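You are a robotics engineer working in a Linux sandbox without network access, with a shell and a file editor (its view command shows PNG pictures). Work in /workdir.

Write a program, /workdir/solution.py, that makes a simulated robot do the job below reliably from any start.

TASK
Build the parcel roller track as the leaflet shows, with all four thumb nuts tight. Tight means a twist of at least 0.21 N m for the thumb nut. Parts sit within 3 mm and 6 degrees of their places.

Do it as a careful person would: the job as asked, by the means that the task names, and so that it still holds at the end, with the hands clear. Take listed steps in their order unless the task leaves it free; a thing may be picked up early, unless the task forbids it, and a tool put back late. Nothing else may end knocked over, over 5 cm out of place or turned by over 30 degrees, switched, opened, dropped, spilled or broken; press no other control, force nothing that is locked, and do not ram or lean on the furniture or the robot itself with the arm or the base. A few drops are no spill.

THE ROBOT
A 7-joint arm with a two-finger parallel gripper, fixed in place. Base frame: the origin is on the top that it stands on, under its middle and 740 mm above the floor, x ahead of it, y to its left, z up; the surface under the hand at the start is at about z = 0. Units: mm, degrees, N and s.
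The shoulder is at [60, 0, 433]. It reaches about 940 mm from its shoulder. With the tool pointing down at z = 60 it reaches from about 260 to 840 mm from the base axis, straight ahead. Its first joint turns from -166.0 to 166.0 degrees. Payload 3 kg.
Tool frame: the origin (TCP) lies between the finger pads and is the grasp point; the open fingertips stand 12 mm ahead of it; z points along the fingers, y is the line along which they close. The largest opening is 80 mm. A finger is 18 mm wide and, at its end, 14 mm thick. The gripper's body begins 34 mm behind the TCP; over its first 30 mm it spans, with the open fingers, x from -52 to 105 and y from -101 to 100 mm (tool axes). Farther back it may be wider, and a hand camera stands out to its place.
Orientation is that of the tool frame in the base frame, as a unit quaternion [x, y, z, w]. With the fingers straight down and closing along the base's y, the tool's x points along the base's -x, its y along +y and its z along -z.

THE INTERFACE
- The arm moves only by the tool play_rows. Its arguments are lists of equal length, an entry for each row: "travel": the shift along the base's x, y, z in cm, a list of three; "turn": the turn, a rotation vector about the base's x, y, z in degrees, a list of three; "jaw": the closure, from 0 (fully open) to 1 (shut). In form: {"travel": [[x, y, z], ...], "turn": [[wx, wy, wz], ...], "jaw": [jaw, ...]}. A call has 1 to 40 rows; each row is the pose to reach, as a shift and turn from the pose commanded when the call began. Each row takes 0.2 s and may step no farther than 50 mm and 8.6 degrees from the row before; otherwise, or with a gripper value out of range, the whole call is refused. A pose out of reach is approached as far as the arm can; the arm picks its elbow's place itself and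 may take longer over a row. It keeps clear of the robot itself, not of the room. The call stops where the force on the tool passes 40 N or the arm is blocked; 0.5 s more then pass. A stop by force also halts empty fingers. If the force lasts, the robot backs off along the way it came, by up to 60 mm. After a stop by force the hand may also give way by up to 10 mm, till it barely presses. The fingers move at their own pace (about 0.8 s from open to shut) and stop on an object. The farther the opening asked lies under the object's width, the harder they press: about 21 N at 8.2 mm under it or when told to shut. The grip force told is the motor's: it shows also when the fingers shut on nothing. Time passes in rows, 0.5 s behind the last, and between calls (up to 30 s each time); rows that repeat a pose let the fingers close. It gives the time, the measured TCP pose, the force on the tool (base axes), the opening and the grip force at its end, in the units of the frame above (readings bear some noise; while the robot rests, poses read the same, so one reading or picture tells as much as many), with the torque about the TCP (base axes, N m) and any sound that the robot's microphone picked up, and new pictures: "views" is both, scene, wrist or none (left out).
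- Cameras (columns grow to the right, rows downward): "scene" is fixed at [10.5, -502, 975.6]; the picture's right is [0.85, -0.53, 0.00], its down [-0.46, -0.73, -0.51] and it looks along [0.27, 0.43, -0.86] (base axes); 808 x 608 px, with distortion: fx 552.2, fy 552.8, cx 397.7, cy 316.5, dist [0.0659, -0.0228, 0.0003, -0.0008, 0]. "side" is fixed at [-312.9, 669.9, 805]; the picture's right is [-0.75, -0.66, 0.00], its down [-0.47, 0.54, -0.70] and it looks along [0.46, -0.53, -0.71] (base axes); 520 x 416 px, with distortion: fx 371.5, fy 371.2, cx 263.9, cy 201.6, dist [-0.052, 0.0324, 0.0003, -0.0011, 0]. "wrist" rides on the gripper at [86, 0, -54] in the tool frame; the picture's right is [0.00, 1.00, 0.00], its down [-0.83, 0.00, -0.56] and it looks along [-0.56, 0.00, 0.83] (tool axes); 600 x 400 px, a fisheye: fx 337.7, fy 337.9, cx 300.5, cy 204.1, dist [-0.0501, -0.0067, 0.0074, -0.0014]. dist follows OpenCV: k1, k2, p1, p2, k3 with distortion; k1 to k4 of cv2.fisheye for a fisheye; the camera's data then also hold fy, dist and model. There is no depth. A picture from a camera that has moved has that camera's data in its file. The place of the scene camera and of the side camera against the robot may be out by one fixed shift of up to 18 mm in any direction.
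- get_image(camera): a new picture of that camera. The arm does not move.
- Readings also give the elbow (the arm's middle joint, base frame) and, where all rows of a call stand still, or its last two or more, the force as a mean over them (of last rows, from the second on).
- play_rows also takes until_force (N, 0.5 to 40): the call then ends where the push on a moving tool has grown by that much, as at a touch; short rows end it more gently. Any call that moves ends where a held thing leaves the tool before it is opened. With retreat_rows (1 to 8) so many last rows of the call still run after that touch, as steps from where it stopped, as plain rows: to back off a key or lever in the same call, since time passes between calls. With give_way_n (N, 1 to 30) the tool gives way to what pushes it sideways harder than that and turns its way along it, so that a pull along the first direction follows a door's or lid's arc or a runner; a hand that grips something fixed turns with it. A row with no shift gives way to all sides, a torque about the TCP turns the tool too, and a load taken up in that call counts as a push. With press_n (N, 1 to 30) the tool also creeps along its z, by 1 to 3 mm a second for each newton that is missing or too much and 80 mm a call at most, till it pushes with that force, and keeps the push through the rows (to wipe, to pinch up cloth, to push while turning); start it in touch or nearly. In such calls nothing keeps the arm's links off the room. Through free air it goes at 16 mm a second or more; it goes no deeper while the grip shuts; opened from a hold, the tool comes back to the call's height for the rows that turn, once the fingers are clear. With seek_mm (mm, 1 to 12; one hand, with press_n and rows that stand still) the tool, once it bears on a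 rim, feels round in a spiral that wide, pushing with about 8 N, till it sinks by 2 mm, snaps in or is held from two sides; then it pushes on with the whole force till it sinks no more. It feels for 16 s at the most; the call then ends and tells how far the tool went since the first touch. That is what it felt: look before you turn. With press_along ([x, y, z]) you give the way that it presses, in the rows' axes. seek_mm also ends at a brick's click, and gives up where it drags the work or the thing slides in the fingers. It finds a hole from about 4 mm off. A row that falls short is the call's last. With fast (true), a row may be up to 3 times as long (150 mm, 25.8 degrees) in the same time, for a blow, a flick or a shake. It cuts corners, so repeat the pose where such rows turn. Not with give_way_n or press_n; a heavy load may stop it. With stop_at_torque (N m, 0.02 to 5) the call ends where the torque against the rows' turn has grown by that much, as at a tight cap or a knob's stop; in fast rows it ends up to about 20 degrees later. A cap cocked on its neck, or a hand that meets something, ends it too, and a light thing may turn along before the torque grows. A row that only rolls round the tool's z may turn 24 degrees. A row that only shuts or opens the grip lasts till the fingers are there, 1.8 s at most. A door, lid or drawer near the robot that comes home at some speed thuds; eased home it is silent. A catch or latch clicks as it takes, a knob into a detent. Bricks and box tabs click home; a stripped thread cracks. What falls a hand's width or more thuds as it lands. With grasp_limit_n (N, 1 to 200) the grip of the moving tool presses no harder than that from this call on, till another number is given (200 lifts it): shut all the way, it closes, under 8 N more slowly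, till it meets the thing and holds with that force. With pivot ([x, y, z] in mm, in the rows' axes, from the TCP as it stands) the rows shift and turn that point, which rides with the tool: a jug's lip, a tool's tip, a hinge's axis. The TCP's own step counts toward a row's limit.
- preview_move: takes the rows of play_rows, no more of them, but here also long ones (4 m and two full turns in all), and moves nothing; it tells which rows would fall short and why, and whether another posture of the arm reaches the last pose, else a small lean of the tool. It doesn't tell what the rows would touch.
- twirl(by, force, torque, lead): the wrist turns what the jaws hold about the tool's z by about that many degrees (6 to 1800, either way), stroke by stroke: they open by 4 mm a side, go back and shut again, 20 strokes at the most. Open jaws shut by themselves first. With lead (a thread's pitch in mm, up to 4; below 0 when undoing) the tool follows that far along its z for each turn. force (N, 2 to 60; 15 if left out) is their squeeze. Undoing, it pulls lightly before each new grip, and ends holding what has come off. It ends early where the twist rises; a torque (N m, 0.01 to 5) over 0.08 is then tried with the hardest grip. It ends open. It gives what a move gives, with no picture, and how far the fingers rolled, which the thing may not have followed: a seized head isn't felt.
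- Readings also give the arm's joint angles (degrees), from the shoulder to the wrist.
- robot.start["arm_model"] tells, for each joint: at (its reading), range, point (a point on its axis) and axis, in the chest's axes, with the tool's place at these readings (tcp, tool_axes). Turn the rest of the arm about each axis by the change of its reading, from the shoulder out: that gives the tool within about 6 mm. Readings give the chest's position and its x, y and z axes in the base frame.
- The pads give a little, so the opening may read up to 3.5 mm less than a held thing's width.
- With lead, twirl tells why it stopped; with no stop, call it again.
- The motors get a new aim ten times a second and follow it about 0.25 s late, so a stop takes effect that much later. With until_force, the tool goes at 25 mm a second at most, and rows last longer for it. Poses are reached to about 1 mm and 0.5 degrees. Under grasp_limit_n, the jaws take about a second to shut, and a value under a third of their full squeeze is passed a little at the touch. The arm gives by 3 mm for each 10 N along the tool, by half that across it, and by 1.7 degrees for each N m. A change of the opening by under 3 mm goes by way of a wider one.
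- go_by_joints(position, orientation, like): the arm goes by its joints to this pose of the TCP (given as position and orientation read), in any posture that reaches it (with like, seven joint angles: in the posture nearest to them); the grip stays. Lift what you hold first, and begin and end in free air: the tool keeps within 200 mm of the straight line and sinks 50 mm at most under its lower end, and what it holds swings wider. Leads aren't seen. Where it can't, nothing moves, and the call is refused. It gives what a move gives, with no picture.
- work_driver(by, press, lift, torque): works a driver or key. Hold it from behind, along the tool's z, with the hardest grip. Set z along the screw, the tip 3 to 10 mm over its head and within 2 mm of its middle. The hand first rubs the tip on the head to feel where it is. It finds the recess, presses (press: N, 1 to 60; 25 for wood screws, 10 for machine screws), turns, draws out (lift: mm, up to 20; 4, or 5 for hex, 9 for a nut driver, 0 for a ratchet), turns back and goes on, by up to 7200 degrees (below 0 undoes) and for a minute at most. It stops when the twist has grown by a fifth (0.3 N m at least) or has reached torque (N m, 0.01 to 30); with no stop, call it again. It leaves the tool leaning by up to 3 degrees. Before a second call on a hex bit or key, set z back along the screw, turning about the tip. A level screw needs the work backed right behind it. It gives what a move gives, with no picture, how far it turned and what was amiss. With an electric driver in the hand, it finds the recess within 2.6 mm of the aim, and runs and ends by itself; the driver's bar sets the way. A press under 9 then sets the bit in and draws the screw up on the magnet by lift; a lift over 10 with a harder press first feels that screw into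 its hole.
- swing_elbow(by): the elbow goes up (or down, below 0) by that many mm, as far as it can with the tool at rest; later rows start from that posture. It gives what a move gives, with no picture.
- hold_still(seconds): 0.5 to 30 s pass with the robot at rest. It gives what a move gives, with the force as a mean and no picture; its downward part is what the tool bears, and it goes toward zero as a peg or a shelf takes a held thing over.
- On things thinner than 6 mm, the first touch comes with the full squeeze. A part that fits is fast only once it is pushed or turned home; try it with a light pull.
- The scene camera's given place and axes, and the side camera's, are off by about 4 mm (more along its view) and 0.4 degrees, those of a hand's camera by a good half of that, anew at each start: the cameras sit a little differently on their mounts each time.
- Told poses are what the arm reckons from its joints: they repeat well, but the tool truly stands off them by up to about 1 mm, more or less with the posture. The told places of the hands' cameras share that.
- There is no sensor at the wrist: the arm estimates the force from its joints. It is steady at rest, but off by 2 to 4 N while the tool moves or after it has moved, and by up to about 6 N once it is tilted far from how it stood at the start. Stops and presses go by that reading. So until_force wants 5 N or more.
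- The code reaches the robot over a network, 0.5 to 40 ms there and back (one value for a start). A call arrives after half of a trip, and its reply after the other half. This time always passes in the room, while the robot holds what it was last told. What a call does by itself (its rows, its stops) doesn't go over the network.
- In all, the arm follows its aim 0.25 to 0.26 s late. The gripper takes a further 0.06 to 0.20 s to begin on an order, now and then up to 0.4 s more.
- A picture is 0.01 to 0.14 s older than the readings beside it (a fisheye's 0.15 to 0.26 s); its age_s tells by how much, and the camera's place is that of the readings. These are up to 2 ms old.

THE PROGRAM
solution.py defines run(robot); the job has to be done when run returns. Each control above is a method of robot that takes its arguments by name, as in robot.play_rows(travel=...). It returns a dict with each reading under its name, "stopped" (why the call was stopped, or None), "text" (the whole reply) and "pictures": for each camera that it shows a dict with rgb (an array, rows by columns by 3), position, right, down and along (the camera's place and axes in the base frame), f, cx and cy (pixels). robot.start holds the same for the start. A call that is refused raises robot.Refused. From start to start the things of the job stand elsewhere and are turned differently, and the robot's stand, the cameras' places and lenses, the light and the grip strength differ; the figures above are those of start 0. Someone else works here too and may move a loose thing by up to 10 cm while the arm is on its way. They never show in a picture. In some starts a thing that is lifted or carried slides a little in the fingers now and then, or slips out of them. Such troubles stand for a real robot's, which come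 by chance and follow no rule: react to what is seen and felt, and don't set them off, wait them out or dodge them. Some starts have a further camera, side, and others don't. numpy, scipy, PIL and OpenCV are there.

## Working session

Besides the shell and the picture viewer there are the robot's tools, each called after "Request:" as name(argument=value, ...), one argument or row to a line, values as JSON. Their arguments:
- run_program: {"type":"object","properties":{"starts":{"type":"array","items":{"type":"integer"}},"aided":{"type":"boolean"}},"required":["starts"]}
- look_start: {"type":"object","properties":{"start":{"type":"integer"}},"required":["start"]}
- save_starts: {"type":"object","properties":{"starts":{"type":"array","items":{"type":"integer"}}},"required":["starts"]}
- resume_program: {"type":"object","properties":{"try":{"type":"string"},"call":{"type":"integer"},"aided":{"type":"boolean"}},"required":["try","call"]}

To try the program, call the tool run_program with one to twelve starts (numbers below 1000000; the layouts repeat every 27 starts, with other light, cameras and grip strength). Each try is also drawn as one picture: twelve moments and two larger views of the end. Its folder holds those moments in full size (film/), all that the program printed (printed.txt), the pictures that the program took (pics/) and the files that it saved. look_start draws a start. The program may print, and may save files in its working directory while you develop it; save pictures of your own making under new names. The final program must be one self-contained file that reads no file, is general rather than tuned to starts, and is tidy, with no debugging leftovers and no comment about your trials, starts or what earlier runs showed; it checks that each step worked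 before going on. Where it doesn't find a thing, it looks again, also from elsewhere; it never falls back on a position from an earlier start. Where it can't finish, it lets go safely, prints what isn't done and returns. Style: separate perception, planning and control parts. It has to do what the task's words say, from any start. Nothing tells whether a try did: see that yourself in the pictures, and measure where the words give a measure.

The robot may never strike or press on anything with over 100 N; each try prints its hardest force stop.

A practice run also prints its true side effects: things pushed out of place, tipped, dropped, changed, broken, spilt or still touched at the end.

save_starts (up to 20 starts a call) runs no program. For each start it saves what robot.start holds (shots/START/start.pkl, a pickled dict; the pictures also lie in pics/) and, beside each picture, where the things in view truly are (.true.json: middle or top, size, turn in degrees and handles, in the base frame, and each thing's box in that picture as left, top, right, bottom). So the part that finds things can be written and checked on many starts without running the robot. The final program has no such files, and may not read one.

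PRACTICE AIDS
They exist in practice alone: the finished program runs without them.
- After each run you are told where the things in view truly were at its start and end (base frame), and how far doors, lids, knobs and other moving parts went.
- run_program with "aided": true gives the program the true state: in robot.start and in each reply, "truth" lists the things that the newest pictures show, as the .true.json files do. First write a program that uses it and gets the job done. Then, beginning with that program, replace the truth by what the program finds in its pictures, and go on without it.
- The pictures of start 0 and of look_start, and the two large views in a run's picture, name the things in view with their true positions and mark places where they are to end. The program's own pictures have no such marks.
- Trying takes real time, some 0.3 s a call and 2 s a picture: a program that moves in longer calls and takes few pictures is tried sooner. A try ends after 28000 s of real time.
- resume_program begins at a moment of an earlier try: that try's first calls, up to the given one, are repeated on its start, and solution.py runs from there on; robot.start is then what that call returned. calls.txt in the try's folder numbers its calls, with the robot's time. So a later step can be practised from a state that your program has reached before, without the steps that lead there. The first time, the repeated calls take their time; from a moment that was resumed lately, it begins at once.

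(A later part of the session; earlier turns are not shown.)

```bash
cd /workdir/dev; cat src/60_plans.py
```

```text
# ======================================================================================
# Planning: the order of the work, and the grips
# ======================================================================================

BACK_OFF, LIFT_OFF = 55.0, 25.0
LEAST_EFFORT, REGRIP_COST = 0.7, 25.0
STUD_SHOULDER, NUT_SEAT, NUT_OPENING = 70.0, 83.5, 35.0


@dataclass(eq=False)
class Step:
    """A part's place in the frame's axes.

    On its way down the part can catch at the ledges, and it may be let go at any of the drops;
    both are heights above its seat. It then stays within play of the seat. Each attempt to put
    it in aims at the next of the shifts along its length.
    """
    kind: Kind
    seat: np.ndarray
    ledges: tuple
    drops: tuple
    play: float = 3.5
    shifts: tuple = (0, 0, 0)


def leaflet_steps():
    def on_studs(kind, z, drops, places):
        ledges = [ledge + kind.half[2] - z for ledge in (STUD_TOP, STUD_SHOULDER)]
        shifts = (0, 0, 3, -3, 6, -6) if kind.is_bar else (0, 0, 0)
        return [Step(kind, pose((*at, z)), ledges, drops, shifts=shifts) for at in places]

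    rollers = [STEEL_ROLLER] * 4 + [BRAKE_ROLLER, STEEL_ROLLER, BRAKE_ROLLER]
    rails = [(0, -78), (0, 78)]
    return ([Step(rollers[slot], pose((NOTCHES[slot], 0, 34), 90), (10,), (4, 17.5),
                  play=4, shifts=(0, 0, 4, -4)) for slot in (0, 2, 4, 6, 1, 3, 5)]
            + [Step(END_STOP, pose((NOTCHES[-1], 0, 55), 90), (10,), (2,), play=3)]
            + on_studs(KEEPER_BAR, 42, (14, 22, 27, 36), rails)
            + on_studs(SPACER, 54, (2, 12, 22, 32), STUDS)
            + on_studs(GUIDE_RAIL, 70, (1, 8, 13), rails)
            + [Step(THUMB_NUT, pose((*at, NUT_SEAT)), (14,), (8,), play=11) for at in STUDS])


@dataclass
class Errand:
    """A short stroke of the tool along a way; the arm begins it at hover, in the posture joints.

    A pick names its part, the part's pose in the closed fingers and its width between them.
    A delivery has the part's seat and the height above it at which it is let go. At a nut, the
    wrist has room to turn to and fro by stroke.
    """
    cost: float = np.inf
    way: list = None
    hover: np.ndarray = None
    joints: np.ndarray = None
    opening: float = 0.0
    part: Part = None
    held: np.ndarray = None
    width: float = 0.0
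    seat: np.ndarray = None
    drop: float = 0.0
    stroke: float = 0.0

    @property
    def tool(self):
        return self.way[-1]


def cheapest(*errands):
    return min(errands, key=lambda errand: errand.cost)


def backed_off(tool, by):
    return shifted(tool, -by * tool[:3, 2])


def tilt(tool):
    return float(np.degrees(np.arccos(np.clip(-tool[2, 2], -1, 1))))


def reaching_way(tool):
    backed = [backed_off(tool, by) for by in (BACK_OFF, 25, 10, 0)]
    return [raised(backed[0], LIFT_OFF)] + backed


def sinking_way(tool, height):
    return [raised(tool, share * height) for share in (1, 0.6, 0.3, 0.12, 0)]


def hovers(tool):
    """Poses from which to reach a pose; those beside it keep more room from the robot's base."""
    outward = unit((tool[:3, 3] - SHOULDER) * (1, 1, 0))
    if apart(tool, pose(SHOULDER)) > 300:
        return [tool]
    return [tool] + [shifted(tool, away * outward + (0, 0, 25)) for away in (25, 60)]


def staged(errand, hand, scene):
    """The errand with its first posture filled in, and with what that posture costs."""
    onward = easy_postures(errand.tool, hand, scene.airspace(20), -1)
    cost = errand.cost + 12 * sum(are_close(errand.tool, tool, 12, 9) for tool in scene.failed)
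    best = Errand()
    for extra, hover in enumerate(hovers(errand.way[0]) if len(onward[0]) else ()):
        effort, joints = best_stance(hover, hand, scene.airspace(), onward)
        option = replace(errand, cost=cost + extra + effort, hover=hover, joints=joints)
        best = cheapest(best, option)
    return best


def easiest(errands, opening, obstacles, scene, load=None, bound=np.inf):
    """The best of some errands, if it costs less than bound."""
    best, hand = Errand(), hand_spheres(opening, load)
    errands = sorted(errands, key=lambda errand: errand.cost)
    while errands and errands[0].cost + LEAST_EFFORT < min(bound, best.cost):
        some, errands = errands[:40], errands[40:]
        costs = crowding([errand.way for errand in some], hand_spheres(opening), obstacles,
                         scene.racks)
        for errand, cost in zip(some, costs):
            errand.cost, errand.opening = errand.cost + cost, opening
        for errand in sorted(some, key=lambda errand: errand.cost):
            if errand.cost + LEAST_EFFORT < min(bound, best.cost):
                best = cheapest(best, staged(errand, hand, scene))
    return best


def approach_opening(kind, skew=np.eye(4)):
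    """How far the fingers open to pass a part, which may lie askew or off-centre between them."""
    slant = np.arccos(skew[1, 1])
    spare = 2.5 if skew[1, 3] else 6 if kind.is_roller or kind.is_bar else 9
    return (kind.width + 20 * np.sin(slant)) / np.cos(slant) + spare


def turning_cost(scene, part, turned):
    """A cost for turning a part by the closing fingers; a roller needs room to swing."""
    if not part.model.is_roller or are_close(part.where, turned, 3, 1):
        return 0.0
    centres, radii = Part(part.model, turned).spheres
    if gap(scene.obstacles(part)[1:], centres, radii) < 0:
        return np.inf
    return 12.0 * (scene.racks.margin(centres).min() < radii[0])


def plan_pick(scene, part, grip, skew, bound):
    """The easiest way to take a part with a grip (the tool's pose in the part's axes)."""
    kind, errands = part.model, []
    for end in (1, -1):
        middle = pose((end * grip[0, 3], 0, 0))
        turned = part.where @ middle @ skew @ inverse(middle)
        cost = turning_cost(scene, part, turned)
        tools = [turned @ twin @ grip for twin in kind.twins if twin[0, 0] * end > 0]
        errands += [Errand(cost + tilt(tool) / 12, reaching_way(tool)) for tool in tools
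                    if cost < bound and tilt(tool) < 57 and within_reach(tool)]
    pick = easiest(errands, approach_opening(kind, skew), scene.obstacles(part), scene, bound=bound)
    return replace(pick, part=part, held=inverse(grip), width=kind.width)


def plan_place(scene, step, held):
    """The stroke that brings a held part (its pose in the tool's axes) down to its seat."""
    errands = []
    height = STUD_TOP + 22 + step.kind.half[2] - step.seat[2, 3]
    for twin, drop in itertools.product(step.kind.twins, step.drops):
        seated = scene.frame @ step.seat @ twin @ inverse(held)
        if twin[2, 2] > 0.999 and tilt(seated) < 50:
            way = sinking_way(raised(seated, drop), height - drop)
            cost = (drop - step.drops[0]) / 10
            errands.append(Errand(cost, way, seat=step.seat @ twin, drop=drop))
    return easiest(errands, step.kind.width + 4, scene.obstacles(), scene, Part(step.kind, held))


def grips(kind):
    """The (cost, grip, skew) of each way to hold a part, the plainest first.

    A roller that is held by its far half shows the camera neither of its ends, which costs more.
    """
    skews = [(0, np.eye(4))]
    skews += [(4 + 3 * (index // 2), skew) for index, skew in enumerate(kind.skews)]
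    found = []
    for slide, pitch, rise, (extra, skew) in itertools.product(
            kind.slides, kind.pitches, kind.rises, skews):
        cost = (abs(slide) / (4 if kind.is_roller and slide > 0 else 8) + abs(pitch) / 15
                + (rise - kind.rises[0]) ** 2 / 3.5 + extra)
        found.append((cost, pose((slide, 0, rise), pitch=pitch) @ DOWN, skew))
    return sorted(found, key=lambda option: option[0])


def plan_transfer(scene, parts, step):
    """The easiest pick of one of the parts, if possible with a grip that suits the seat too."""
    best, placing = Errand(), {}
    for cost, grip, skew in grips(step.kind) if parts else ():
        least = cost + min(min(placing.values(), default=0), 8)
        if least + 1.5 >= best.cost:
            break
        pick = Errand()
        for part in parts:
            bound = min(pick.cost, best.cost - least)
            pick = cheapest(pick, plan_pick(scene, part, grip, skew, bound))
        if pick.part:
            if grip.tobytes() not in placing:
                placing[grip.tobytes()] = min(plan_place(scene, step, pick.held).cost, REGRIP_COST)
            best = cheapest(best, replace(pick, cost=pick.cost + cost + placing[grip.tobytes()]))
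    return best


def turn_between(first, second, share=1.0):
    """The least turn, or a share of it, that takes one direction to another."""
    axis = np.cross(first, second)
    angle = np.degrees(np.arctan2(length(axis), first @ second))
    return twist(np.r_[0, 0, 0, unit(axis) * share * angle])


def rest_height(kind, turned):
    """How high a part's middle is when it touches the table in some orientation."""
    points = np.vstack([solid.edges(inverse(turned)[:3, 2] * -1000, 3)[0] for solid in kind.solids])
    return -(points @ turned[2, :3]).min()


def free_places(scene, kind):
    """Some poses on the bare table, within easy reach, with room for a part and the fingers."""
    cells = Chart(scene.room.table, np.subtract(TABLE_HALF, 50), 12).points.reshape(-1, 3)
    things = (scene.things() + [FRAME_BLOCK.grown(45).moved(scene.frame)] + OWN_BASE
              + scene.room.furniture)
    is_clear = gap(things, cells[:, None] + (0, 0, 30), 0) > 42
    free = cells[is_clear & (scene.racks.margin(cells) > 40)]
    spots = free[np.argsort(np.abs(length(free - SHOULDER * (1, 1, 0)) - 470))][::3]
    places, index = [], spatial.cKDTree(free)
    for yaw in range(0, 360, 15 if kind.is_bar else 30):
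        body = apply(pose(yaw=yaw), np.vstack([kind.skin, kind.ends * 1.07]) * (1, 1, 0))
        fitting = spots[index.query(spots[:, None] + body)[0].max(axis=1) < 9]
        places += [pose(spot, yaw) for spot in fitting[:120:8]]
    return places


def run_out(room, place):
    """How far a roller could roll from a place before it reached an edge of the table."""
    local = inverse(room.table) @ place
    return float(((TABLE_HALF - np.abs(local[:2, 3])) / (np.abs(local[:2, 1]) + 1e-3)).min())


def plan_set_down(scene, load, opening):
    """The stroke that leaves a held part on the bare table, as upright as the hand allows."""
    kind, errands, places = load.model, [], free_places(scene, load.model)
    upright = inverse(load.where)
    for slant in np.arange(0, min(kind.righting, tilt(upright)) + 1, 9):
        lean = turn_between(upright[:3, 2], DOWN[:3, 2], slant / max(tilt(upright), 1))
        height = rest_height(kind, lean)
        for place, drop in itertools.product(places, (0, 10, 20, 32) if slant else (0, 6)):
            tool = raised(place, height + drop) @ lean @ upright
            risk = kind.is_roller * shortfall(run_out(scene.room, place), 300) / 50
            errands.append(Errand(slant / 8 + drop / 4 + risk, sinking_way(tool, 85)))
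    return easiest(errands, opening, scene.obstacles(), scene, load)


def plan_rescue(scene, part):
    """The pick for a part that has to be laid down elsewhere before it can go to its seat."""
    kind, options = part.model, []
    edgewise = [twin @ pose(roll=roll) for twin in kind.twins for roll in (90, -90) if kind.is_bar]
    for twin in [*kind.twins, *edgewise]:
        where = part.where @ twin
        if abs(where[2, 1]) > (0.7 if kind.is_bar else 0.1) or (kind.is_roller and where[2, 2] < 0):
            continue
        level = pose(where[:3, 3], heading(where[:3, 1]) - 90)
        middle = pose(where[:3, 3])
        squared = middle @ turn_between(where[:3, 1], level[:3, 1]) @ inverse(middle) @ part.where
        width = 2 * np.abs(twin[:3, 1]) @ kind.half if kind.is_bar else kind.width
        rises = (np.abs(twin[:3, 2]) @ kind.half + 2 if kind.is_bar else kind.rises[0], 4)
        leans = (0, 15, -15, 28, -28, 38, 47, 55)
        for slide, lean, rise in itertools.product(kind.slides, leans, rises):
            tool = level @ pose((slide, 0, max(rise, 14.5 - where[2, 3])), pitch=lean) @ DOWN
            held = inverse(tool) @ squared
            if kind is not THUMB_NUT and held[2, 2] > 0:
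                held = held @ pose(roll=180)
            cost = abs(slide) / 8 + abs(lean) / 12 + tilt(inverse(held)) / 6 + (rise < rises[0])
            options.append(Errand(cost, reaching_way(tool), part=part, held=held, width=width))
    return easiest(options, approach_opening(kind), scene.obstacles(part), scene)


def plan_fetch(scene, parts, step):
    pick = plan_transfer(scene, parts, step)
    return pick if pick.part else cheapest(pick, *[plan_rescue(scene, part) for part in parts])


def due_steps(todo):
    """The steps that may come next; the rollers may go in in any order."""
    return [step for step in todo if step.kind is todo[0].kind or step.kind.is_roller]


def plan_next(scene, todo):
    """The next step and the loose part for it; one that lies on or by the frame goes first."""
    block, choices = FRAME_BLOCK.moved(scene.frame), {}
    for step in due_steps(todo):
        parts = [part for part in scene.loose if part.model is step.kind]
        choices.setdefault(step.kind, (step, parts))
    for limit in (65, np.inf):
        for step, parts in choices.values():
            near = [part for part in parts if block.distance(part.where[:3, 3]) < limit]
            pick = plan_fetch(scene, near, step)
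            if pick.part:
                return step, pick.part
    return todo[0], next(iter(choices[todo[0].kind][1]), None)


def plan_clearing(scene, todo):
    """A loose part that the next step would hem in, and its own step; there may be none."""
    addition = Part(todo[0].kind, todo[0].seat)
    later = replace(scene, built=scene.built + [addition])
    solids, steps = placed(addition.solids, scene.frame), {step.kind: step for step in todo}
    for part in scene.loose if not addition.model.is_roller else ():
        step = steps.get(part.model, todo[0])
        if step.kind is not todo[0].kind and gap(solids, *part.spheres) < 105:
            cost = plan_transfer(later, [part], step).cost
            if cost > REGRIP_COST and cost > plan_transfer(scene, [part], step).cost + 12:
                return part, step
    return None


def plan_exit(scene, pick, load):
    """The poses by which a gripped part leaves its place; a bar may have to move aside first."""
    on_studs = FRAME_BLOCK.moved(scene.frame).distance(pick.tool[:3, 3]) < 10
    lifted = raised(pick.tool, STUD_TOP + 30 - pick.tool[2, 3] if on_studs else LIFT_OFF)
    if on_studs or not load.model.is_bar:
        return [lifted, pick.hover]
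    shifts = sorted(itertools.product(range(-90, 91, 15), range(-60, 61, 20), [0]), key=length)
    shifts = apply(pose(yaw=heading((pick.tool @ load.where)[:3, 0])), shifts)
    ways = np.array([np.vstack([
        np.linspace(lifted, shifted(lifted, shift), 8),
        np.linspace(shifted(lifted, shift), shifted(pick.hover, shift), 6)]) for shift in shifts])
    hand, (centres, radii) = hand_spheres(pick.width, load), load.spheres
    room = gap(OWN_BASE + scene.room.furniture, carried(ways[:, -3:].reshape(-1, 4, 4), centres),
               radii).reshape(-1, 3).min(axis=1)
    costs = (length(shifts) / 30 + shortfall(room, 25) / 4
             + 2 * crowding(ways, hand, scene.obstacles() + OWN_BASE, scene.racks))
    best = costs.argmin()
    return list(ways[best, [0, 7, -1] if best else [0, -1]])


def plan_spin(scene, nut):
    """The errand that sets the fingers round a nut, and a stroke that the wrist has room for."""
    hand, best, errands = hand_spheres(NUT_OPENING), Errand(), []
    middle = nut[:3, 3] + (0, 0, THUMB_NUT.rises[0])
    tools = np.array([pose(middle, yaw) @ DOWN for yaw in range(0, 360, 5)])
    spheres = carried(tools, hand), hand[:, 3]
    room = np.minimum(gap(OWN_BASE, *spheres), gap(scene.room.furniture, *spheres) - 6)
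    for index, stroke in itertools.product(range(len(tools)), (120, 90, 60, 30)):
        least = room.take(index + np.arange(-stroke // 10, stroke // 10 + 1), mode="wrap").min()
        if least > 0 and (stroke == 30 or index % 3 == 0):
            cost, way = 240 / stroke + shortfall(least, 14) / 2, sinking_way(tools[index], 40)
            errands.append(Errand(cost, way, opening=NUT_OPENING, stroke=stroke))
    for errand in sorted(errands, key=lambda errand: errand.cost):
        if errand.cost + LEAST_EFFORT < best.cost:
            errand = staged(errand, hand, scene)
            if (errand.hover is not None
                    and np.abs(errand.joints[6] - JOINT_RANGE[6]).min() > errand.stroke / 2 + 15):
                best = cheapest(best, errand)
    return best


def plan_pull(scene):
    """If a stud is too near the robot's plate for the fingers: the stud beside it, and a shift."""
    plate, seats = OWN_BASE[0], [scene.frame @ pose((*stud, NUT_SEAT)) for stud in STUDS]
    gaps = [plate.distance(seat[:3, 3]) for seat in seats]
    nearest = seats[int(np.argmin(gaps))]
    if min(gaps) > 40:
        return None
    away = unit((plate.distance(nearest[:3, 3] + np.eye(3)) - min(gaps)) * (1, 1, 0))
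    return sorted(seats, key=lambda seat: apart(seat, nearest))[1], away * min(54 - min(gaps), 35)
```

```bash
cd /workdir/dev; cat src/80_builder.py
```

```text
# ======================================================================================
# Control: the work
# ======================================================================================

SAFE_HEIGHT, HELD_SUPPORT = 135.0, 0.2
NUT_TORQUE, STALL_ANGLE, NUT_PLAY = 0.24, 50.0, 1.5
MOST_SETBACKS, MOST_TURNS, MOST_PULLS = 25, 11, 3


class Builder:
    """Carries out the leaflet's steps; todo are those still open, slack the nuts not yet tight."""

    def __init__(self, robot):
        self.arm = Arm(robot)
        self.scout = Scout(self.arm)
        self.todo, self.slack = leaflet_steps(), []
        self.origin, self.lost, self.pulls = None, None, 0
        self.mishaps = (Trouble, ValueError, robot.Refused)

    @property
    def scene(self):
        return self.scout.scene

    def start(self, errand):
        """Brings the arm to where an errand begins, if need be from higher up."""
        for _ in range(2):
            if self.arm.travel(errand.joints, self.scene.airspace()):
                return
            self.arm.rise(SAFE_HEIGHT)
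        self.scene.failed.append(errand.tool)
        raise Trouble("there is no free way for the arm")

    def approach(self, part, step):
        """Brings the open hand over a part, and returns the pick that suits what it sees there."""
        views = self.scout.locate(part, plan_fetch(self.scene, [part], step).hover)
        pick = plan_fetch(self.scene, [part], step)
        if not pick.part:
            self.scene.felt = []
            raise Trouble(f"the hand cannot get at the {part.model.name}")
        print(f"   pick {pick.cost:.0f}", descr(inverse(pick.held))[[0, 2, 4]], round(tilt(pick.tool)), round(pick.opening), pick.joints.round())  # DEBUG
        self.arm.grip(pick.opening)
        self.start(pick)
        planned = part.where
        self.scout.refresh(part, views + [self.arm.look()])
        if part.offset_from(planned) > 8 or not are_close(part.where, planned, 8, 6):
            raise Trouble(f"the {part.model.name} lies otherwise than planned for")
        correction = part.where @ inverse(planned)
        return replace(pick, way=[correction @ tool for tool in pick.way])

    def straddle(self, pick):
        """Lowers the open fingers round a part, and returns how far they stay from the pick.

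        Where they meet something, they feel for a way a little to either side.
        """
        arm, height = self.arm, BACK_OFF
        arm.move(pick.way[0])
        for side in (0, 2, -2):
            tool = pick.tool @ pose((0, side, 0))
            arm.move(backed_off(tool, height))
            if arm.move(tool, 5, until_force=10) and arm.error(tool) < 3:
                arm.settle(tool, 0.9)
            miss = (inverse(arm.tool) @ tool)[:3, 3]
            print("   miss", miss)  # DEBUG
            if length(miss[:2]) < 2.5 and miss[2] < 4.2:
                return miss
            height = min(miss[2] + 10, BACK_OFF)
        self.scene.felt += [Box(arm.tool @ pose((0, side * (pick.opening / 2 + 7), 20)), (5, 4, 8))
                            for side in (-1, 1)]
        self.withdraw(pick)
        raise Trouble(f"something was in the way of the fingers at the {pick.part.model.name}")

    def take(self, pick):
        """Closes the fingers round a part and lifts it clear."""
        arm, part = self.arm, pick.part
        self.scene.failed.append(pick.tool)
        miss = self.straddle(pick)
        arm.grip(0)
        print("   gap", arm.opening)  # DEBUG
        if not max(pick.width - 4.5, 1.5) < arm.opening < pick.opening - 1.5:
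            self.withdraw(pick)
            raise Trouble(f"the fingers missed the {part.model.name}")
        self.scene.loose.remove(part)
        self.origin, arm.held_at = pick, pick.width
        arm.load = Part(part.model, shifted(pick.held, miss * (1, 0, 1)))
        for tool in plan_exit(self.scene, pick, arm.load):
            arm.lift(tool)
        self.scene.felt, self.scene.failed = [], self.scene.failed[:-1]

    def withdraw(self, pick):
        """Opens the fingers and backs away along the way of a pick."""
        self.arm.grip(pick.opening)
        for tool in (pick.way[1], pick.hover):
            self.arm.move(tool, 15)

    def sight_load(self):
        """Checks by eye how the part sits in the fingers, and returns the view."""
        view = self.arm.look()
        seen = fit_held(self.arm.load, view)
        print("   held", descr(inverse(self.arm.load.where) @ seen.where), round(seen.support, 2))  # DEBUG
        if seen.support > HELD_SUPPORT:
            self.arm.load = seen
        return view

    def carry(self, step):
        """Brings the held part over its seat and returns the errand, if the grip suits it."""
        for attempt in range(4):
            planned = self.arm.load
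            errand = plan_place(self.scene, step, planned.where)
            if errand.hover is None:
                return None
            print(f"   place {errand.cost:.0f}", errand.drop, errand.joints.round())  # DEBUG
            self.start(errand)
            view = self.sight_load().behind(self.arm.carried_solids())
            if attempt == 0 and not self.scout.frame_stands([view], 3):
                self.scout.gauge()
            elif length(rotation_vector(self.arm.load.where @ inverse(planned.where))) < 5:
                return errand
        return None

    def insert(self, step, errand, offset):
        """Lowers the held part past its ledges, and tells whether it got down to its drop."""
        arm, seat = self.arm, self.scene.frame @ errand.seat @ pose(offset)

        def tool_at(height):
            return raised(seat, height) @ inverse(arm.load.where)

        def height():
            return arm.tool[2, 3] - tool_at(0)[2, 3]

        def sink(to):
            goal = raised(arm.tool, to - height())
            if height() > to + 0.8 and arm.move(goal, 4, until_force=12) and arm.error(goal) > 4:
                print("   fell short", round(height() - to, 1))  # DEBUG
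                self.scene.failed.append(errand.tool)
            return height() < to + 1.8

        entry = tool_at(max(step.ledges[0] + 2, errand.drop))
        arm.move(raised(entry, errand.way[0][2, 3] - entry[2, 3]))
        if not arm.move(entry, 6, until_force=15):
            return False
        arm.settle(entry, 0.6)
        for ledge in step.ledges:
            if ledge > errand.drop and sink(ledge + 2):
                arm.wiggle(min(7, height() - errand.drop), 1.5)
                print(f"   wiggled to {height() - ledge:.1f}")  # DEBUG
                if step.kind.is_ring and height() > ledge - 2.5:
                    arm.rows(np.zeros((2, 3)), press_n=6, seek_mm=4, press_along=[0, 0, -1])
                    print(f"   sought to {height() - ledge:.1f}")  # DEBUG
                if height() > ledge - 2:
                    return False
        if not sink(errand.drop) and height() > step.ledges[-1] - 3:
            return False
        self.sight_load()
        ends = apply(inverse(seat) @ arm.carried_part().where, step.kind.ends)
        print("   ends", ends[:, 2] - errand.drop)  # DEBUG
        return ends[:, 2].max() < max(errand.drop + 3, step.ledges[-1] - 3)

    def deliver(self, step):
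        """Puts the held part on its seat and returns that seat, or None if it won't go there."""
        arm = self.arm
        for shift in step.shifts:
            errand = self.carry(step)
            if errand is None:
                return None
            is_down = self.insert(step, errand, (shift, 0, 0))
            if is_down:
                arm.grip(errand.opening)
            arm.rise(errand.way[0][2, 3])
            if apart(arm.tool, errand.hover) > 10:
                arm.move(errand.hover)
            if is_down:
                return errand.seat
            self.scout.gauge()
        return None

    def set_down(self):
        """Leaves the held part on the bare table, or else where it was taken from."""
        arm, opening = self.arm, self.origin.opening
        errand = plan_set_down(self.scene, arm.load, opening)
        errand = self.origin if errand.hover is None else errand
        print("   set down", errand.tool[:3, 3], round(tilt(errand.tool)))  # DEBUG
        self.start(errand)
        for tool in errand.way[:2]:
            arm.move(tool)
        arm.move(errand.tool, 5, until_force=10)
        part = arm.carried_part()
        self.withdraw(replace(errand, opening=opening))
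        self.scout.search(part)

    def fit_part(self):
        """Fetches the next part and puts it in its place, unless another has to make way."""
        hemmed_in = plan_clearing(self.scene, self.todo)
        if hemmed_in:
            print("clearing", hemmed_in[0].model.name)  # DEBUG
            self.take(self.approach(*hemmed_in))
            return
        step, part = plan_next(self.scene, self.todo)
        if part is None:
            self.scout.survey(self.todo)
            raise Trouble(f"no {step.kind.name} was in sight")
        print(step.kind.name, step.seat[:3, 3])  # DEBUG
        self.take(self.approach(part, step))
        seat = self.deliver(step)
        if seat is None:
            raise Trouble(f"the {step.kind.name} has to be gripped anew")
        self.tick_off(step)

    def tick_off(self, step):
        self.todo.remove(step)
        self.scene.failed = []
        self.scene.built.append(Part(step.kind, step.seat))
        self.slack += [step] * (step.kind is THUMB_NUT)
        self.check(step, 0.8 * step.play)

    def check(self, step, expected):
        """Tells how high a step's part stands over its seat; if it is off it, the step reopens."""
        found, seat = self.scout.inspect(step, expected), self.scene.frame @ step.seat
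        is_seen = found.support > SEAT_SUPPORT
        if is_seen and found.offset_from(seat) < step.play:
            return found.where[2, 3] - seat[2, 3]
        self.scene.built = [part for part in self.scene.built if part.where is not step.seat]
        self.todo.insert(0, step)
        self.slack = [other for other in self.slack if other is not step]
        if not is_seen:
            raise Loss(found, "is not to be seen in its place")
        self.scene.loose.append(found)
        raise Trouble(f"the {step.kind.name} did not settle in its place")

    def reach_stud(self, top):
        """Sets the open fingers round the top of a stud, and returns the errand that led there."""
        arm, errand = self.arm, plan_spin(self.scene, top)
        if errand.hover is None:
            raise Trouble("the hand has no room at a stud")
        print("stud", errand.stroke, errand.joints.round())  # DEBUG
        arm.grip(errand.opening)
        self.start(errand)
        arm.move(errand.way[0])
        arm.move(errand.tool, 5, until_force=12)
        if arm.error(errand.tool) > 3:
            self.scene.failed.append(errand.tool)
            self.leave_stud(errand)
            self.scout.gauge()
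            raise Trouble("the fingers did not get round a stud")
        return errand

    def leave_stud(self, errand):
        self.arm.grip(errand.opening)
        self.arm.roll(heading((inverse(self.arm.tool) @ errand.tool)[:3, 0]))
        self.arm.rise(errand.way[0][2, 3])
        self.arm.move(errand.hover)

    def draw_frame_out(self, top, shift):
        """Pulls the frame by one of its studs."""
        self.pulls += 1
        errand = self.reach_stud(top)
        self.arm.grip(0)
        self.arm.move(shifted(self.arm.tool, shift), 4)
        self.leave_stud(errand)
        self.scout.relocate([])

    def run_down(self, errand):
        """Turns the nut between the fingers till stroke after stroke stalls right at its start."""
        arm, first, stalls = self.arm, errand.tool @ pose(yaw=-errand.stroke / 2), []
        while len(stalls) < MOST_TURNS * 360 / errand.stroke:
            back = inverse(arm.tool) @ first
            arm.roll(heading(back[:3, 0]), back[2, 3])
            arm.settle(first, 1.0)
            arm.grip(0)
            if abs(arm.opening - THUMB_NUT.width) > 5:
                break
            start = arm.tool
            has_stopped = not arm.roll(errand.stroke, 0.6, stop_at_torque=NUT_TORQUE)
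            turned = heading((inverse(start) @ arm.tool)[:3, 0])
            stalls.append(has_stopped and turned < STALL_ANGLE)
            print("   stroke", round(turned), has_stopped, arm.opening, arm.last["gripper_force"], arm.last["ft_torque"][2]) if len(stalls) < 3 or has_stopped or any(stalls[-3:]) else 0  # DEBUG
            arm.grip(errand.opening)
            if sum(stalls[-5:]) == 4:
                print("   strokes", errand.stroke, "".join(".x"[int(s)] for s in stalls), arm.opening, arm.joints.round())  # DEBUG
                return True
        print("   strokes", errand.stroke, "".join(".x"[int(s)] for s in stalls), arm.opening, arm.joints.round())  # DEBUG
        return False

    def tighten(self, step):
        errand = self.reach_stud(self.scene.frame @ step.seat)
        has_stalled = self.run_down(errand)
        self.leave_stud(errand)
        if self.check(step, NUT_PLAY) > NUT_PLAY or not has_stalled:
            raise Trouble("a nut is not tight yet")
        self.slack.remove(step)

    def advance(self):
        if self.scene is None:
            self.scout.survey(self.todo)
        elif self.arm.load:
            self.set_down()
        elif self.pulls < MOST_PULLS and plan_pull(self.scene):
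            self.draw_frame_out(*plan_pull(self.scene))
        elif self.slack:
            self.tighten(self.slack[0])
        else:
            self.fit_part()

    def has_landed(self, lost):
        """Whether a lost part has dropped onto a seat that is due, which then counts as filled."""
        for step in due_steps(self.todo):
            if (step.kind is lost.model and apart(lost.where, self.scene.frame @ step.seat) < 35
                    and self.scout.inspect(step, np.inf).support > 2 * SEAT_SUPPORT):
                self.tick_off(step)
                return True
        return False

    def recover(self):
        """Gets the hand clear after a setback, and looks for a part that has been lost."""
        if not self.arm.load:
            self.arm.grip(self.arm.opening + 4)
        self.arm.rise(SAFE_HEIGHT)
        lost, self.lost = self.lost, None
        if lost and not self.has_landed(lost) and not self.scout.search(lost):
            self.scout.survey(self.todo)

    def build(self):
        is_upset, setbacks = False, 0
        while (self.todo or self.slack) and setbacks < MOST_SETBACKS:
            try:
                if is_upset:
                    self.recover()
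                is_upset = False
                self.advance()
            except self.mishaps as error:
                print(f"Setback: {error}.")
                self.lost = error.part if isinstance(error, Loss) else self.lost
                is_upset, setbacks = True, setbacks + 1

    def finish(self):
        """Lets go of what is held, takes the hand away and tells what is left undone."""
        try:
            if self.arm.load:
                self.set_down()
            self.arm.rise(SAFE_HEIGHT + 60)
        except self.mishaps as error:
            print(f"Setback: {error}.")
        for step in self.todo:
            print(f"Not done: one {step.kind.name} is not in its place.")
        for _ in self.slack:
            print("Not done: one thumb nut is not tight.")
        if not self.todo and not self.slack:
            print("The roller track is built and its four nuts are tight.")


def run(robot):
    builder = Builder(robot)
    builder.build()
    builder.finish()


def descr(T):  # DEBUG
    return np.r_[T[:3, 3], Rotation.from_matrix(T[:3, :3]).as_euler('ZYX', degrees=True)]  # DEBUG
np.set_printoptions(precision=1, suppress=True, linewidth=200)  # DEBUG
```

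```bash
cd /workdir/dev; cat src/70_arm.py src/75_scout.py src/58_lookouts.py
```

```text
# ======================================================================================
# Control: the arm
# ======================================================================================

class Loss(Trouble):
    """A part is no longer in the fingers, and has to be looked for."""

    def __init__(self, part, how):
        super().__init__(f"the {part.model.name} {how}")
        self.part = part


class Arm:
    """Moves the robot and keeps its latest readings; load is the held part in the tool's axes."""

    def __init__(self, robot):
        self.robot, self.calibration, self.load, self.held_at = robot, None, None, 0.0
        self.note(robot.start)
        self.jaw = 1 - self.opening / 80

    def note(self, reply):
        self.tool = pose(reply["position"])
        self.tool[:3, :3] = Rotation.from_quat(reply["orientation"]).as_matrix()
        self.joints, self.opening = np.array(reply["joint angles"], float), reply["finger_gap"]
        self.last = reply  # DEBUG
        if reply.get("stopped") and "torque grew" not in reply["stopped"]:  # DEBUG
            print("   stop:", reply["stopped"][:110], self.tool[:3, 3].round(1))  # DEBUG
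        if self.load and self.opening < max(self.held_at - 8, 1.5):
            lost, self.load = self.carried_part(), None
            raise Loss(lost, "slipped out of the fingers")
        return reply

    def carried_part(self):
        return Part(self.load.model, self.tool @ self.load.where, self.load.model.stances[0])

    def carried_solids(self):
        return self.carried_part().solids if self.load else []

    def rows(self, shifts, turns=None, **options):
        turns = np.zeros(np.shape(shifts)) if turns is None else turns
        return self.note(self.robot.play_rows(
            travel=(np.asarray(shifts) / 10).tolist(), turn=np.asarray(turns).tolist(),
            jaw=[self.jaw] * len(shifts), **options))

    def move(self, goal, step=25.0, **guards):
        """Moves the tool straight to a pose, and tells whether nothing stopped it."""
        shift, turn = goal[:3, 3] - self.tool[:3, 3], rotation_vector(goal @ inverse(self.tool))
        count = int(np.clip(np.ceil(max(length(shift) / step, length(turn) / 8)), 1, 38))
        shares = np.minimum(np.arange(1, count + 2) / count, 1)[:, None]
        return not self.rows(shares * shift, shares * turn, **guards)["stopped"]

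    def error(self, goal):
        return float(length(goal[:3, 3] - self.tool[:3, 3]))

    def settle(self, goal, within):
        """Works off the small error that a move leaves."""
        for _ in range(2):
            turn = length(rotation_vector(goal @ inverse(self.tool)))
            if self.error(goal) > within or turn > within / 2:
                self.move(goal)

    def lift(self, goal):
        """Moves the tool up to a pose; a load that holds it back is let go."""
        if not self.move(goal, 14):
            part = self.load and self.carried_part()
            self.grip(self.opening + 6)
            self.move(backed_off(self.tool, 20), 5)
            raise Loss(part, "does not come free") if part else Trouble("the hand is caught")

    def rise(self, height):
        """Lifts the tool straight up to a height."""
        if self.tool[2, 3] < height - 1:
            self.lift(raised(self.tool, height - self.tool[2, 3]))

    def wiggle(self, depth, radius):
        """Sinks in small circles, so that a held part finds its way past an edge."""
        rows = np.arange(1, 19)
        radii = radius * np.minimum(np.minimum(rows, 18 - rows) / 2, 1)
        angles = rows * np.pi / 3
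        shifts = np.c_[radii * np.cos(angles), radii * np.sin(angles), -depth * rows / 18]
        self.rows(np.vstack([shifts, shifts[-1]]), until_force=18)

    def roll(self, by, push=0.0, **guards):
        """Rolls the tool about its z after a small push along it; tells if nothing stopped it."""
        axis = self.tool[:3, 2]
        angles = np.r_[np.linspace(0, by, 2 + int(abs(by) / 23)), by]
        shifts = np.tile(push * axis, (len(angles), 1))
        return not self.rows(shifts, np.outer(angles, axis), **guards)["stopped"]

    def grip(self, opening):
        self.load = None
        self.jaw = float(np.clip(1 - opening / 80, 0, 1))
        self.rows(np.zeros((1, 3)))

    def look(self):
        reply = self.rows(np.zeros((1, 3)), views="wrist")
        view = View(reply["pictures"]["wrist"], self.tool, self.opening)
        return self.calibration.correct(view) if self.calibration else view

    def swing(self, joints):
        tool = link_frames(joints)[-1][0]
        if self.note(self.robot.go_by_joints(
                position=tool[:3, 3].tolist(), like=joints.tolist(),
                orientation=Rotation.from_matrix(tool[:3, :3]).as_quat().tolist()))["stopped"]:
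            self.rows(np.zeros((2, 3)))
            raise Trouble("the arm was stopped on its way")

    def travel(self, goal, solids):
        """Brings the arm to a posture along a free route, and tells whether there was one."""
        hand, barred = hand_spheres(self.opening, self.load), []
        strides = np.array([45, 35, 45, 35, 40, 35, 70]) * (1 if self.load else 1.6)
        while len(barred) < 5:
            route = plan_route(self.joints, goal, hand, solids, barred)
            try:
                for start, end in route:
                    count = 1 + int(np.abs((end - start) / strides).max())
                    for joints in np.linspace(start, end, count + 1)[1:]:
                        self.swing(joints)
                return bool(route)
            except self.robot.Refused:
                print("   refused", self.joints.round(), joints.round())  # DEBUG
                barred.append((self.joints, end))
        return False


# ======================================================================================
# Control: looking around
# ======================================================================================

SEAT_SUPPORT = 0.15


class Scout:
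    """Takes the pictures and keeps the scene up to date; missed are finds that did not hold up."""

    def __init__(self, arm):
        self.arm, self.scene, self.surveys, self.missed = arm, None, 0, []

    @property
    def hand(self):
        return hand_spheres(self.arm.opening, self.arm.load)

    def look_from(self, lookouts, airspace=None):
        views = []
        for joints in lookouts:
            if joints is not None and self.arm.travel(joints, airspace or self.scene.airspace()):
                views.append(self.arm.look().behind(self.arm.carried_solids()))
        return views

    def overview(self):
        """Pictures from high up, from other places each time."""
        airspace = self.scene.airspace() if self.scene else [GROUND.grown(200)]
        tools = first_lookouts(wrapped(17 * self.surveys, 45))
        self.surveys += 1
        self.arm.grip(80)
        lookouts = [best_stance(tool, self.hand, airspace)[1] for tool in tools]
        views = self.look_from(lookouts, airspace) or [self.arm.look()]
        if self.arm.calibration is None:
            self.arm.calibration = Calibration(views)
            views = [self.arm.calibration.correct(view) for view in views]
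        return views

    def survey(self, steps):
        """Looks over the whole table for the frame and for the parts that the steps need."""
        views = self.overview()
        room = self.scene.room if self.scene else find_room(views)
        lookouts = plan_survey(room, views[0], views, 13 if self.surveys > 1 else 9, self.hand)
        views += self.look_from(lookouts, [GROUND.grown(100)] + room.furniture)
        built = self.scene.built if self.scene else []
        room = find_room(views)
        frame, racks = find_frame(room, views, built), find_racks(room, views)
        scene = self.scene = Scene(room, frame, racks, built=built)
        for kind in KINDS:
            count = sum(step.kind is kind for step in steps)
            scene.loose += self.find(kind, count, room.table, TABLE_HALF, views) if count else []
        print("survey", descr(scene.frame), [f"{p.model.name[:2]}{p.support*100:.0f}" for p in scene.loose])  # DEBUG
        self.missed = []
        self.gauge()

    def find(self, kind, count, area, half, views):
        """New parts of a kind in an area, but none where one has twice failed to show."""
        scene, missed = self.scene, [part for part in self.missed if part.model is kind]
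        phantoms = [first for first, second in itertools.combinations(missed, 2)
                    if apart(first.where, second.where) < 15]
        known = (scene.things() + solids_of(phantoms) + OWN_BASE
                 + [LEAFLET_BOARD.grown(6).moved(scene.room.leaflet)]
                 + [RED_CROSSBAR.moved(scene.frame)] * (kind is END_STOP))
        cover = scene.room.cover + scene.work()
        found = find_parts(kind, count, area, half, views, cover, known)
        if kind.is_bar and sum(part.support > kind.sure for part in found) < count:
            found += find_propped_bars(kind, area, views, scene.room.leaflet, cover, known)
        return distinct(found)[:count]

    def search(self, part):
        """Looks for a part around the place where it was last known, and tells if it found it."""
        spot, views, is_bar = part.where[:3, 3] * (1, 1, 0), [], part.model.is_bar
        for axis in [part.where[:3, 0] * is_bar] * (2 + is_bar) + [np.zeros(3)] * is_bar:
            eyes = [view.eye for view in views]
            views += self.look_from([plan_look(self.scene, spot, 280, self.hand, eyes, axis)])
        reach = 130 + part.model.half[0]
        found = self.find(part.model, 1, pose(spot), (reach, reach), views) if views else []
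        print("   search", [(descr(p.where), round(p.support, 2)) for p in found])  # DEBUG
        self.scene.loose += found
        return bool(found)

    def sight_frame(self, views, doubt):
        scene = self.scene
        cover = scene.room.cover + solids_of(scene.loose)
        return measure_frame(scene.frame, views, doubt, cover, scene.built)

    def frame_stands(self, views, within):
        """Whether the views show the frame where it was last measured."""
        found = self.sight_frame(views, 5)
        studs = np.c_[STUDS, np.zeros(4)]
        shift = length(apply(found.where, studs) - apply(self.scene.frame, studs)).max()
        print("   frame", round(shift, 1), round(found.support, 2))  # DEBUG
        return found.support > 1.5 * FRAME_SUPPORT and shift < within

    def gauge(self, within=0.0):
        """Measures the frame anew, unless it stands within so much of its place; returns views."""
        scene = self.scene
        looks = plan_frame_looks(scene, self.hand)
        looks.sort(key=lambda joints: length(joints - self.arm.joints))
        views = self.look_from(looks[:1])
        if within and self.frame_stands(views, within):
            return views
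        views += self.look_from(looks[1:])
        found = self.sight_frame(views, 5)
        print("   gauge", descr(inverse(scene.frame) @ found.where)[[0, 1, 3]], round(found.support, 2))  # DEBUG
        if found.support < 1.5 * FRAME_SUPPORT:
            return self.relocate(views)
        scene.frame = found.where
        return views

    def relocate(self, views):
        """Finds the frame again after it has moved, and returns the last views of it."""
        scene, camera = self.scene, self.arm.look()
        views = views + self.look_from(plan_survey(scene.room, camera, views, 5, self.hand))
        scene.frame = find_frame(scene.room, views, scene.built)
        views = self.look_from(plan_frame_looks(scene, self.hand))
        scene.frame = self.sight_frame(views, 8).where
        print("   relocate", descr(scene.frame))  # DEBUG
        return views

    def refresh(self, part, views):
        """Corrects a loose part's pose by the views; if they don't show it, it is searched for."""
        kind, cover = part.model, self.scene.room.cover + self.scene.things(part)
        found = recognise(part, views, cover)
        last = fit(kind, found.where, views[-1:], (0.3, 0.3, 0.3, 0, 0, 0), cover, (4, 2)).support
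        print("   see", descr(found.where), (found.where - part.where)[:3, 3], round(found.support, 2), round(last, 2), kind.stances.index(found.stance))  # DEBUG
        if found.support < 0.8 * kind.sure or last < 0.55 * kind.sure:
            self.scene.loose.remove(part)
            self.missed.append(part)
            self.search(part)
            raise Trouble(f"the {kind.name} was not where it had been seen")
        part.where, part.stance = found.where, found.stance

    def close_looks(self, part, other_eyes):
        """Views of a part from close by and from elsewhere than other places of the camera."""
        kind = part.model
        targets = apply(part.where, kind.ends if kind.is_bar else [(0, 0, 0)])
        axis = part.where[:3, 0] * (not kind.is_ring)
        return self.look_from([plan_look(self.scene, target, 150, self.hand, other_eyes, axis)
                               for target in targets])

    def locate(self, part, hover):
        """Looks at a loose part and its neighbours, before the hand goes to hover over it."""
        scene, spheres = self.scene, part.spheres
        views = self.close_looks(part, [] if hover is None else [apply(hover, CAMERA_MOUNT[:3, 3])])
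        if views:
            self.refresh(part, views)
        for other in scene.loose:
            if other is not part and gap(other.solids, *spheres) < 40:
                found = examine(other, views, scene.room.cover + scene.things(other), 0)
                if found.support > other.model.sure:
                    other.where = found.where
        return views

    def inspect(self, step, within):
        """The part that was let go over a step's seat; in doubt, it is looked at again."""
        scene, views = self.scene, [self.arm.look()] + self.gauge(1.3)
        others = [part for part in scene.built if part.where is not step.seat]
        cover = scene.room.cover + placed(FRAME.solids + solids_of(others), scene.frame)
        seat = scene.frame @ step.seat
        found = fit_seated(step.kind, seat, views, cover)
        print("   seat", descr(inverse(seat) @ found.where), round(found.support, 2))  # DEBUG
        if found.support < 2 * SEAT_SUPPORT or found.offset_from(seat) > within:
            views += self.close_looks(Part(step.kind, seat), [views[0].eye])
            found = fit_seated(step.kind, seat, views, cover)
            print("   seat again", descr(inverse(seat) @ found.where), round(found.support, 2))  # DEBUG
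        return found


# ======================================================================================
# Planning: where to look from
# ======================================================================================

def lookout(bearing, radius, height, pitch):
    return pose(SHOULDER * (1, 1, 0), bearing) @ pose((radius, 0, height), pitch=pitch) @ DOWN


def first_lookouts(offset=0.0):
    """High poses near the robot, which are safe before anything is known of the room."""
    return [lookout(bearing + offset, 380, 330, 15) for bearing in (90, 45, 0, -45, -90)]


def plan_survey(room, camera, views, count, hand):
    """Postures for further pictures, which show best what the views have shown least."""
    cells = Chart(room.table, TABLE_HALF, 40).points.reshape(-1, 3)

    def merit(view):
        return view.shows(cells, room.cover) * (view.sharpness(cells) / 0.27) ** 4

    seen = sum(merit(view) for view in views)
    tools = [lookout(*place) for place in itertools.product(
        range(-120, 121, 15), range(340, 741, 80), (240,), (10, 32))]
    tools = [tool for tool in tools if all(apart(tool, view.tool) > 20 for view in views)]
    merits = np.array([merit(camera.from_pose(tool)) for tool in tools])
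    chosen = []
    while len(chosen) < count and merits.any():
        best = np.log((seen + merits + 0.08) / (seen + 0.08)).sum(axis=1).argmax()
        if gap(room.furniture, carried(tools[best][None], hand), hand[:, 3])[0] > 30:
            effort, joints = best_stance(tools[best], hand, room.furniture)
            if effort < 4:
                chosen.append(joints)
                seen = seen + merits[best]
        merits[best] = 0
    return sorted(chosen, key=lambda joints: joints[0])


def plan_look(scene, target, distance, hand, other_eyes=(), axis=np.zeros(3),
              yaws=range(0, 360, 30)):
    """The posture, if there is one, of an easy way for the camera to see a point.

    It keeps away from other camera places; a distance along a part's axis doesn't count for that.
    """
    bearing, airspace, options = heading(target - SHOULDER), scene.airspace(), []
    for lean, yaw, stretch in itertools.product((0, -15, 15, -30, 30, -45), yaws, (1, 1.25, 1.6)):
        aim = apply(CAMERA_MOUNT, np.array([0, -0.2, 0.98]) * distance * stretch)
        tool = pose(target, bearing, lean) @ pose(yaw=yaw - bearing) @ DOWN @ pose(-aim)
        eye = apply(tool, CAMERA_MOUNT[:3, 3])
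        sight = unit(eye - target)
        cost = 6 * (stretch - 1) + shortfall(sight[2], 0.92) * 12 + abs(lean) / 30
        for other_eye in other_eyes:
            parallax = sight - unit(other_eye - target)
            cost += shortfall(length(parallax - parallax @ axis * axis), 0.5) * 10
        options.append((cost, tool, eye))
    best = np.inf, None
    for cost, tool, eye in sorted(options, key=lambda option: option[0]):
        if cost + 0.7 >= best[0]:
            break
        if (gap(airspace, carried(tool[None], hand), hand[:, 3])[0] > 14
                and not hidden(scene.room.cover, eye, target[None])[0]):
            effort, joints = best_stance(tool, hand, airspace)
            best = min(best, (cost + effort, joints), key=lambda option: option[0])
    return best[1]


def plan_frame_looks(scene, hand):
    """Postures that show the whole frame, if possible from its two long sides."""
    middle, yaw = apply(scene.frame, (0, 0, 30)), heading(scene.frame[:3, 0])
    looks = [plan_look(scene, middle, 235, hand, yaws=yaw + side + np.array([0, -20, 20]))
             for side in (90, -90)]
    return [joints for joints in looks if joints is not None]
```

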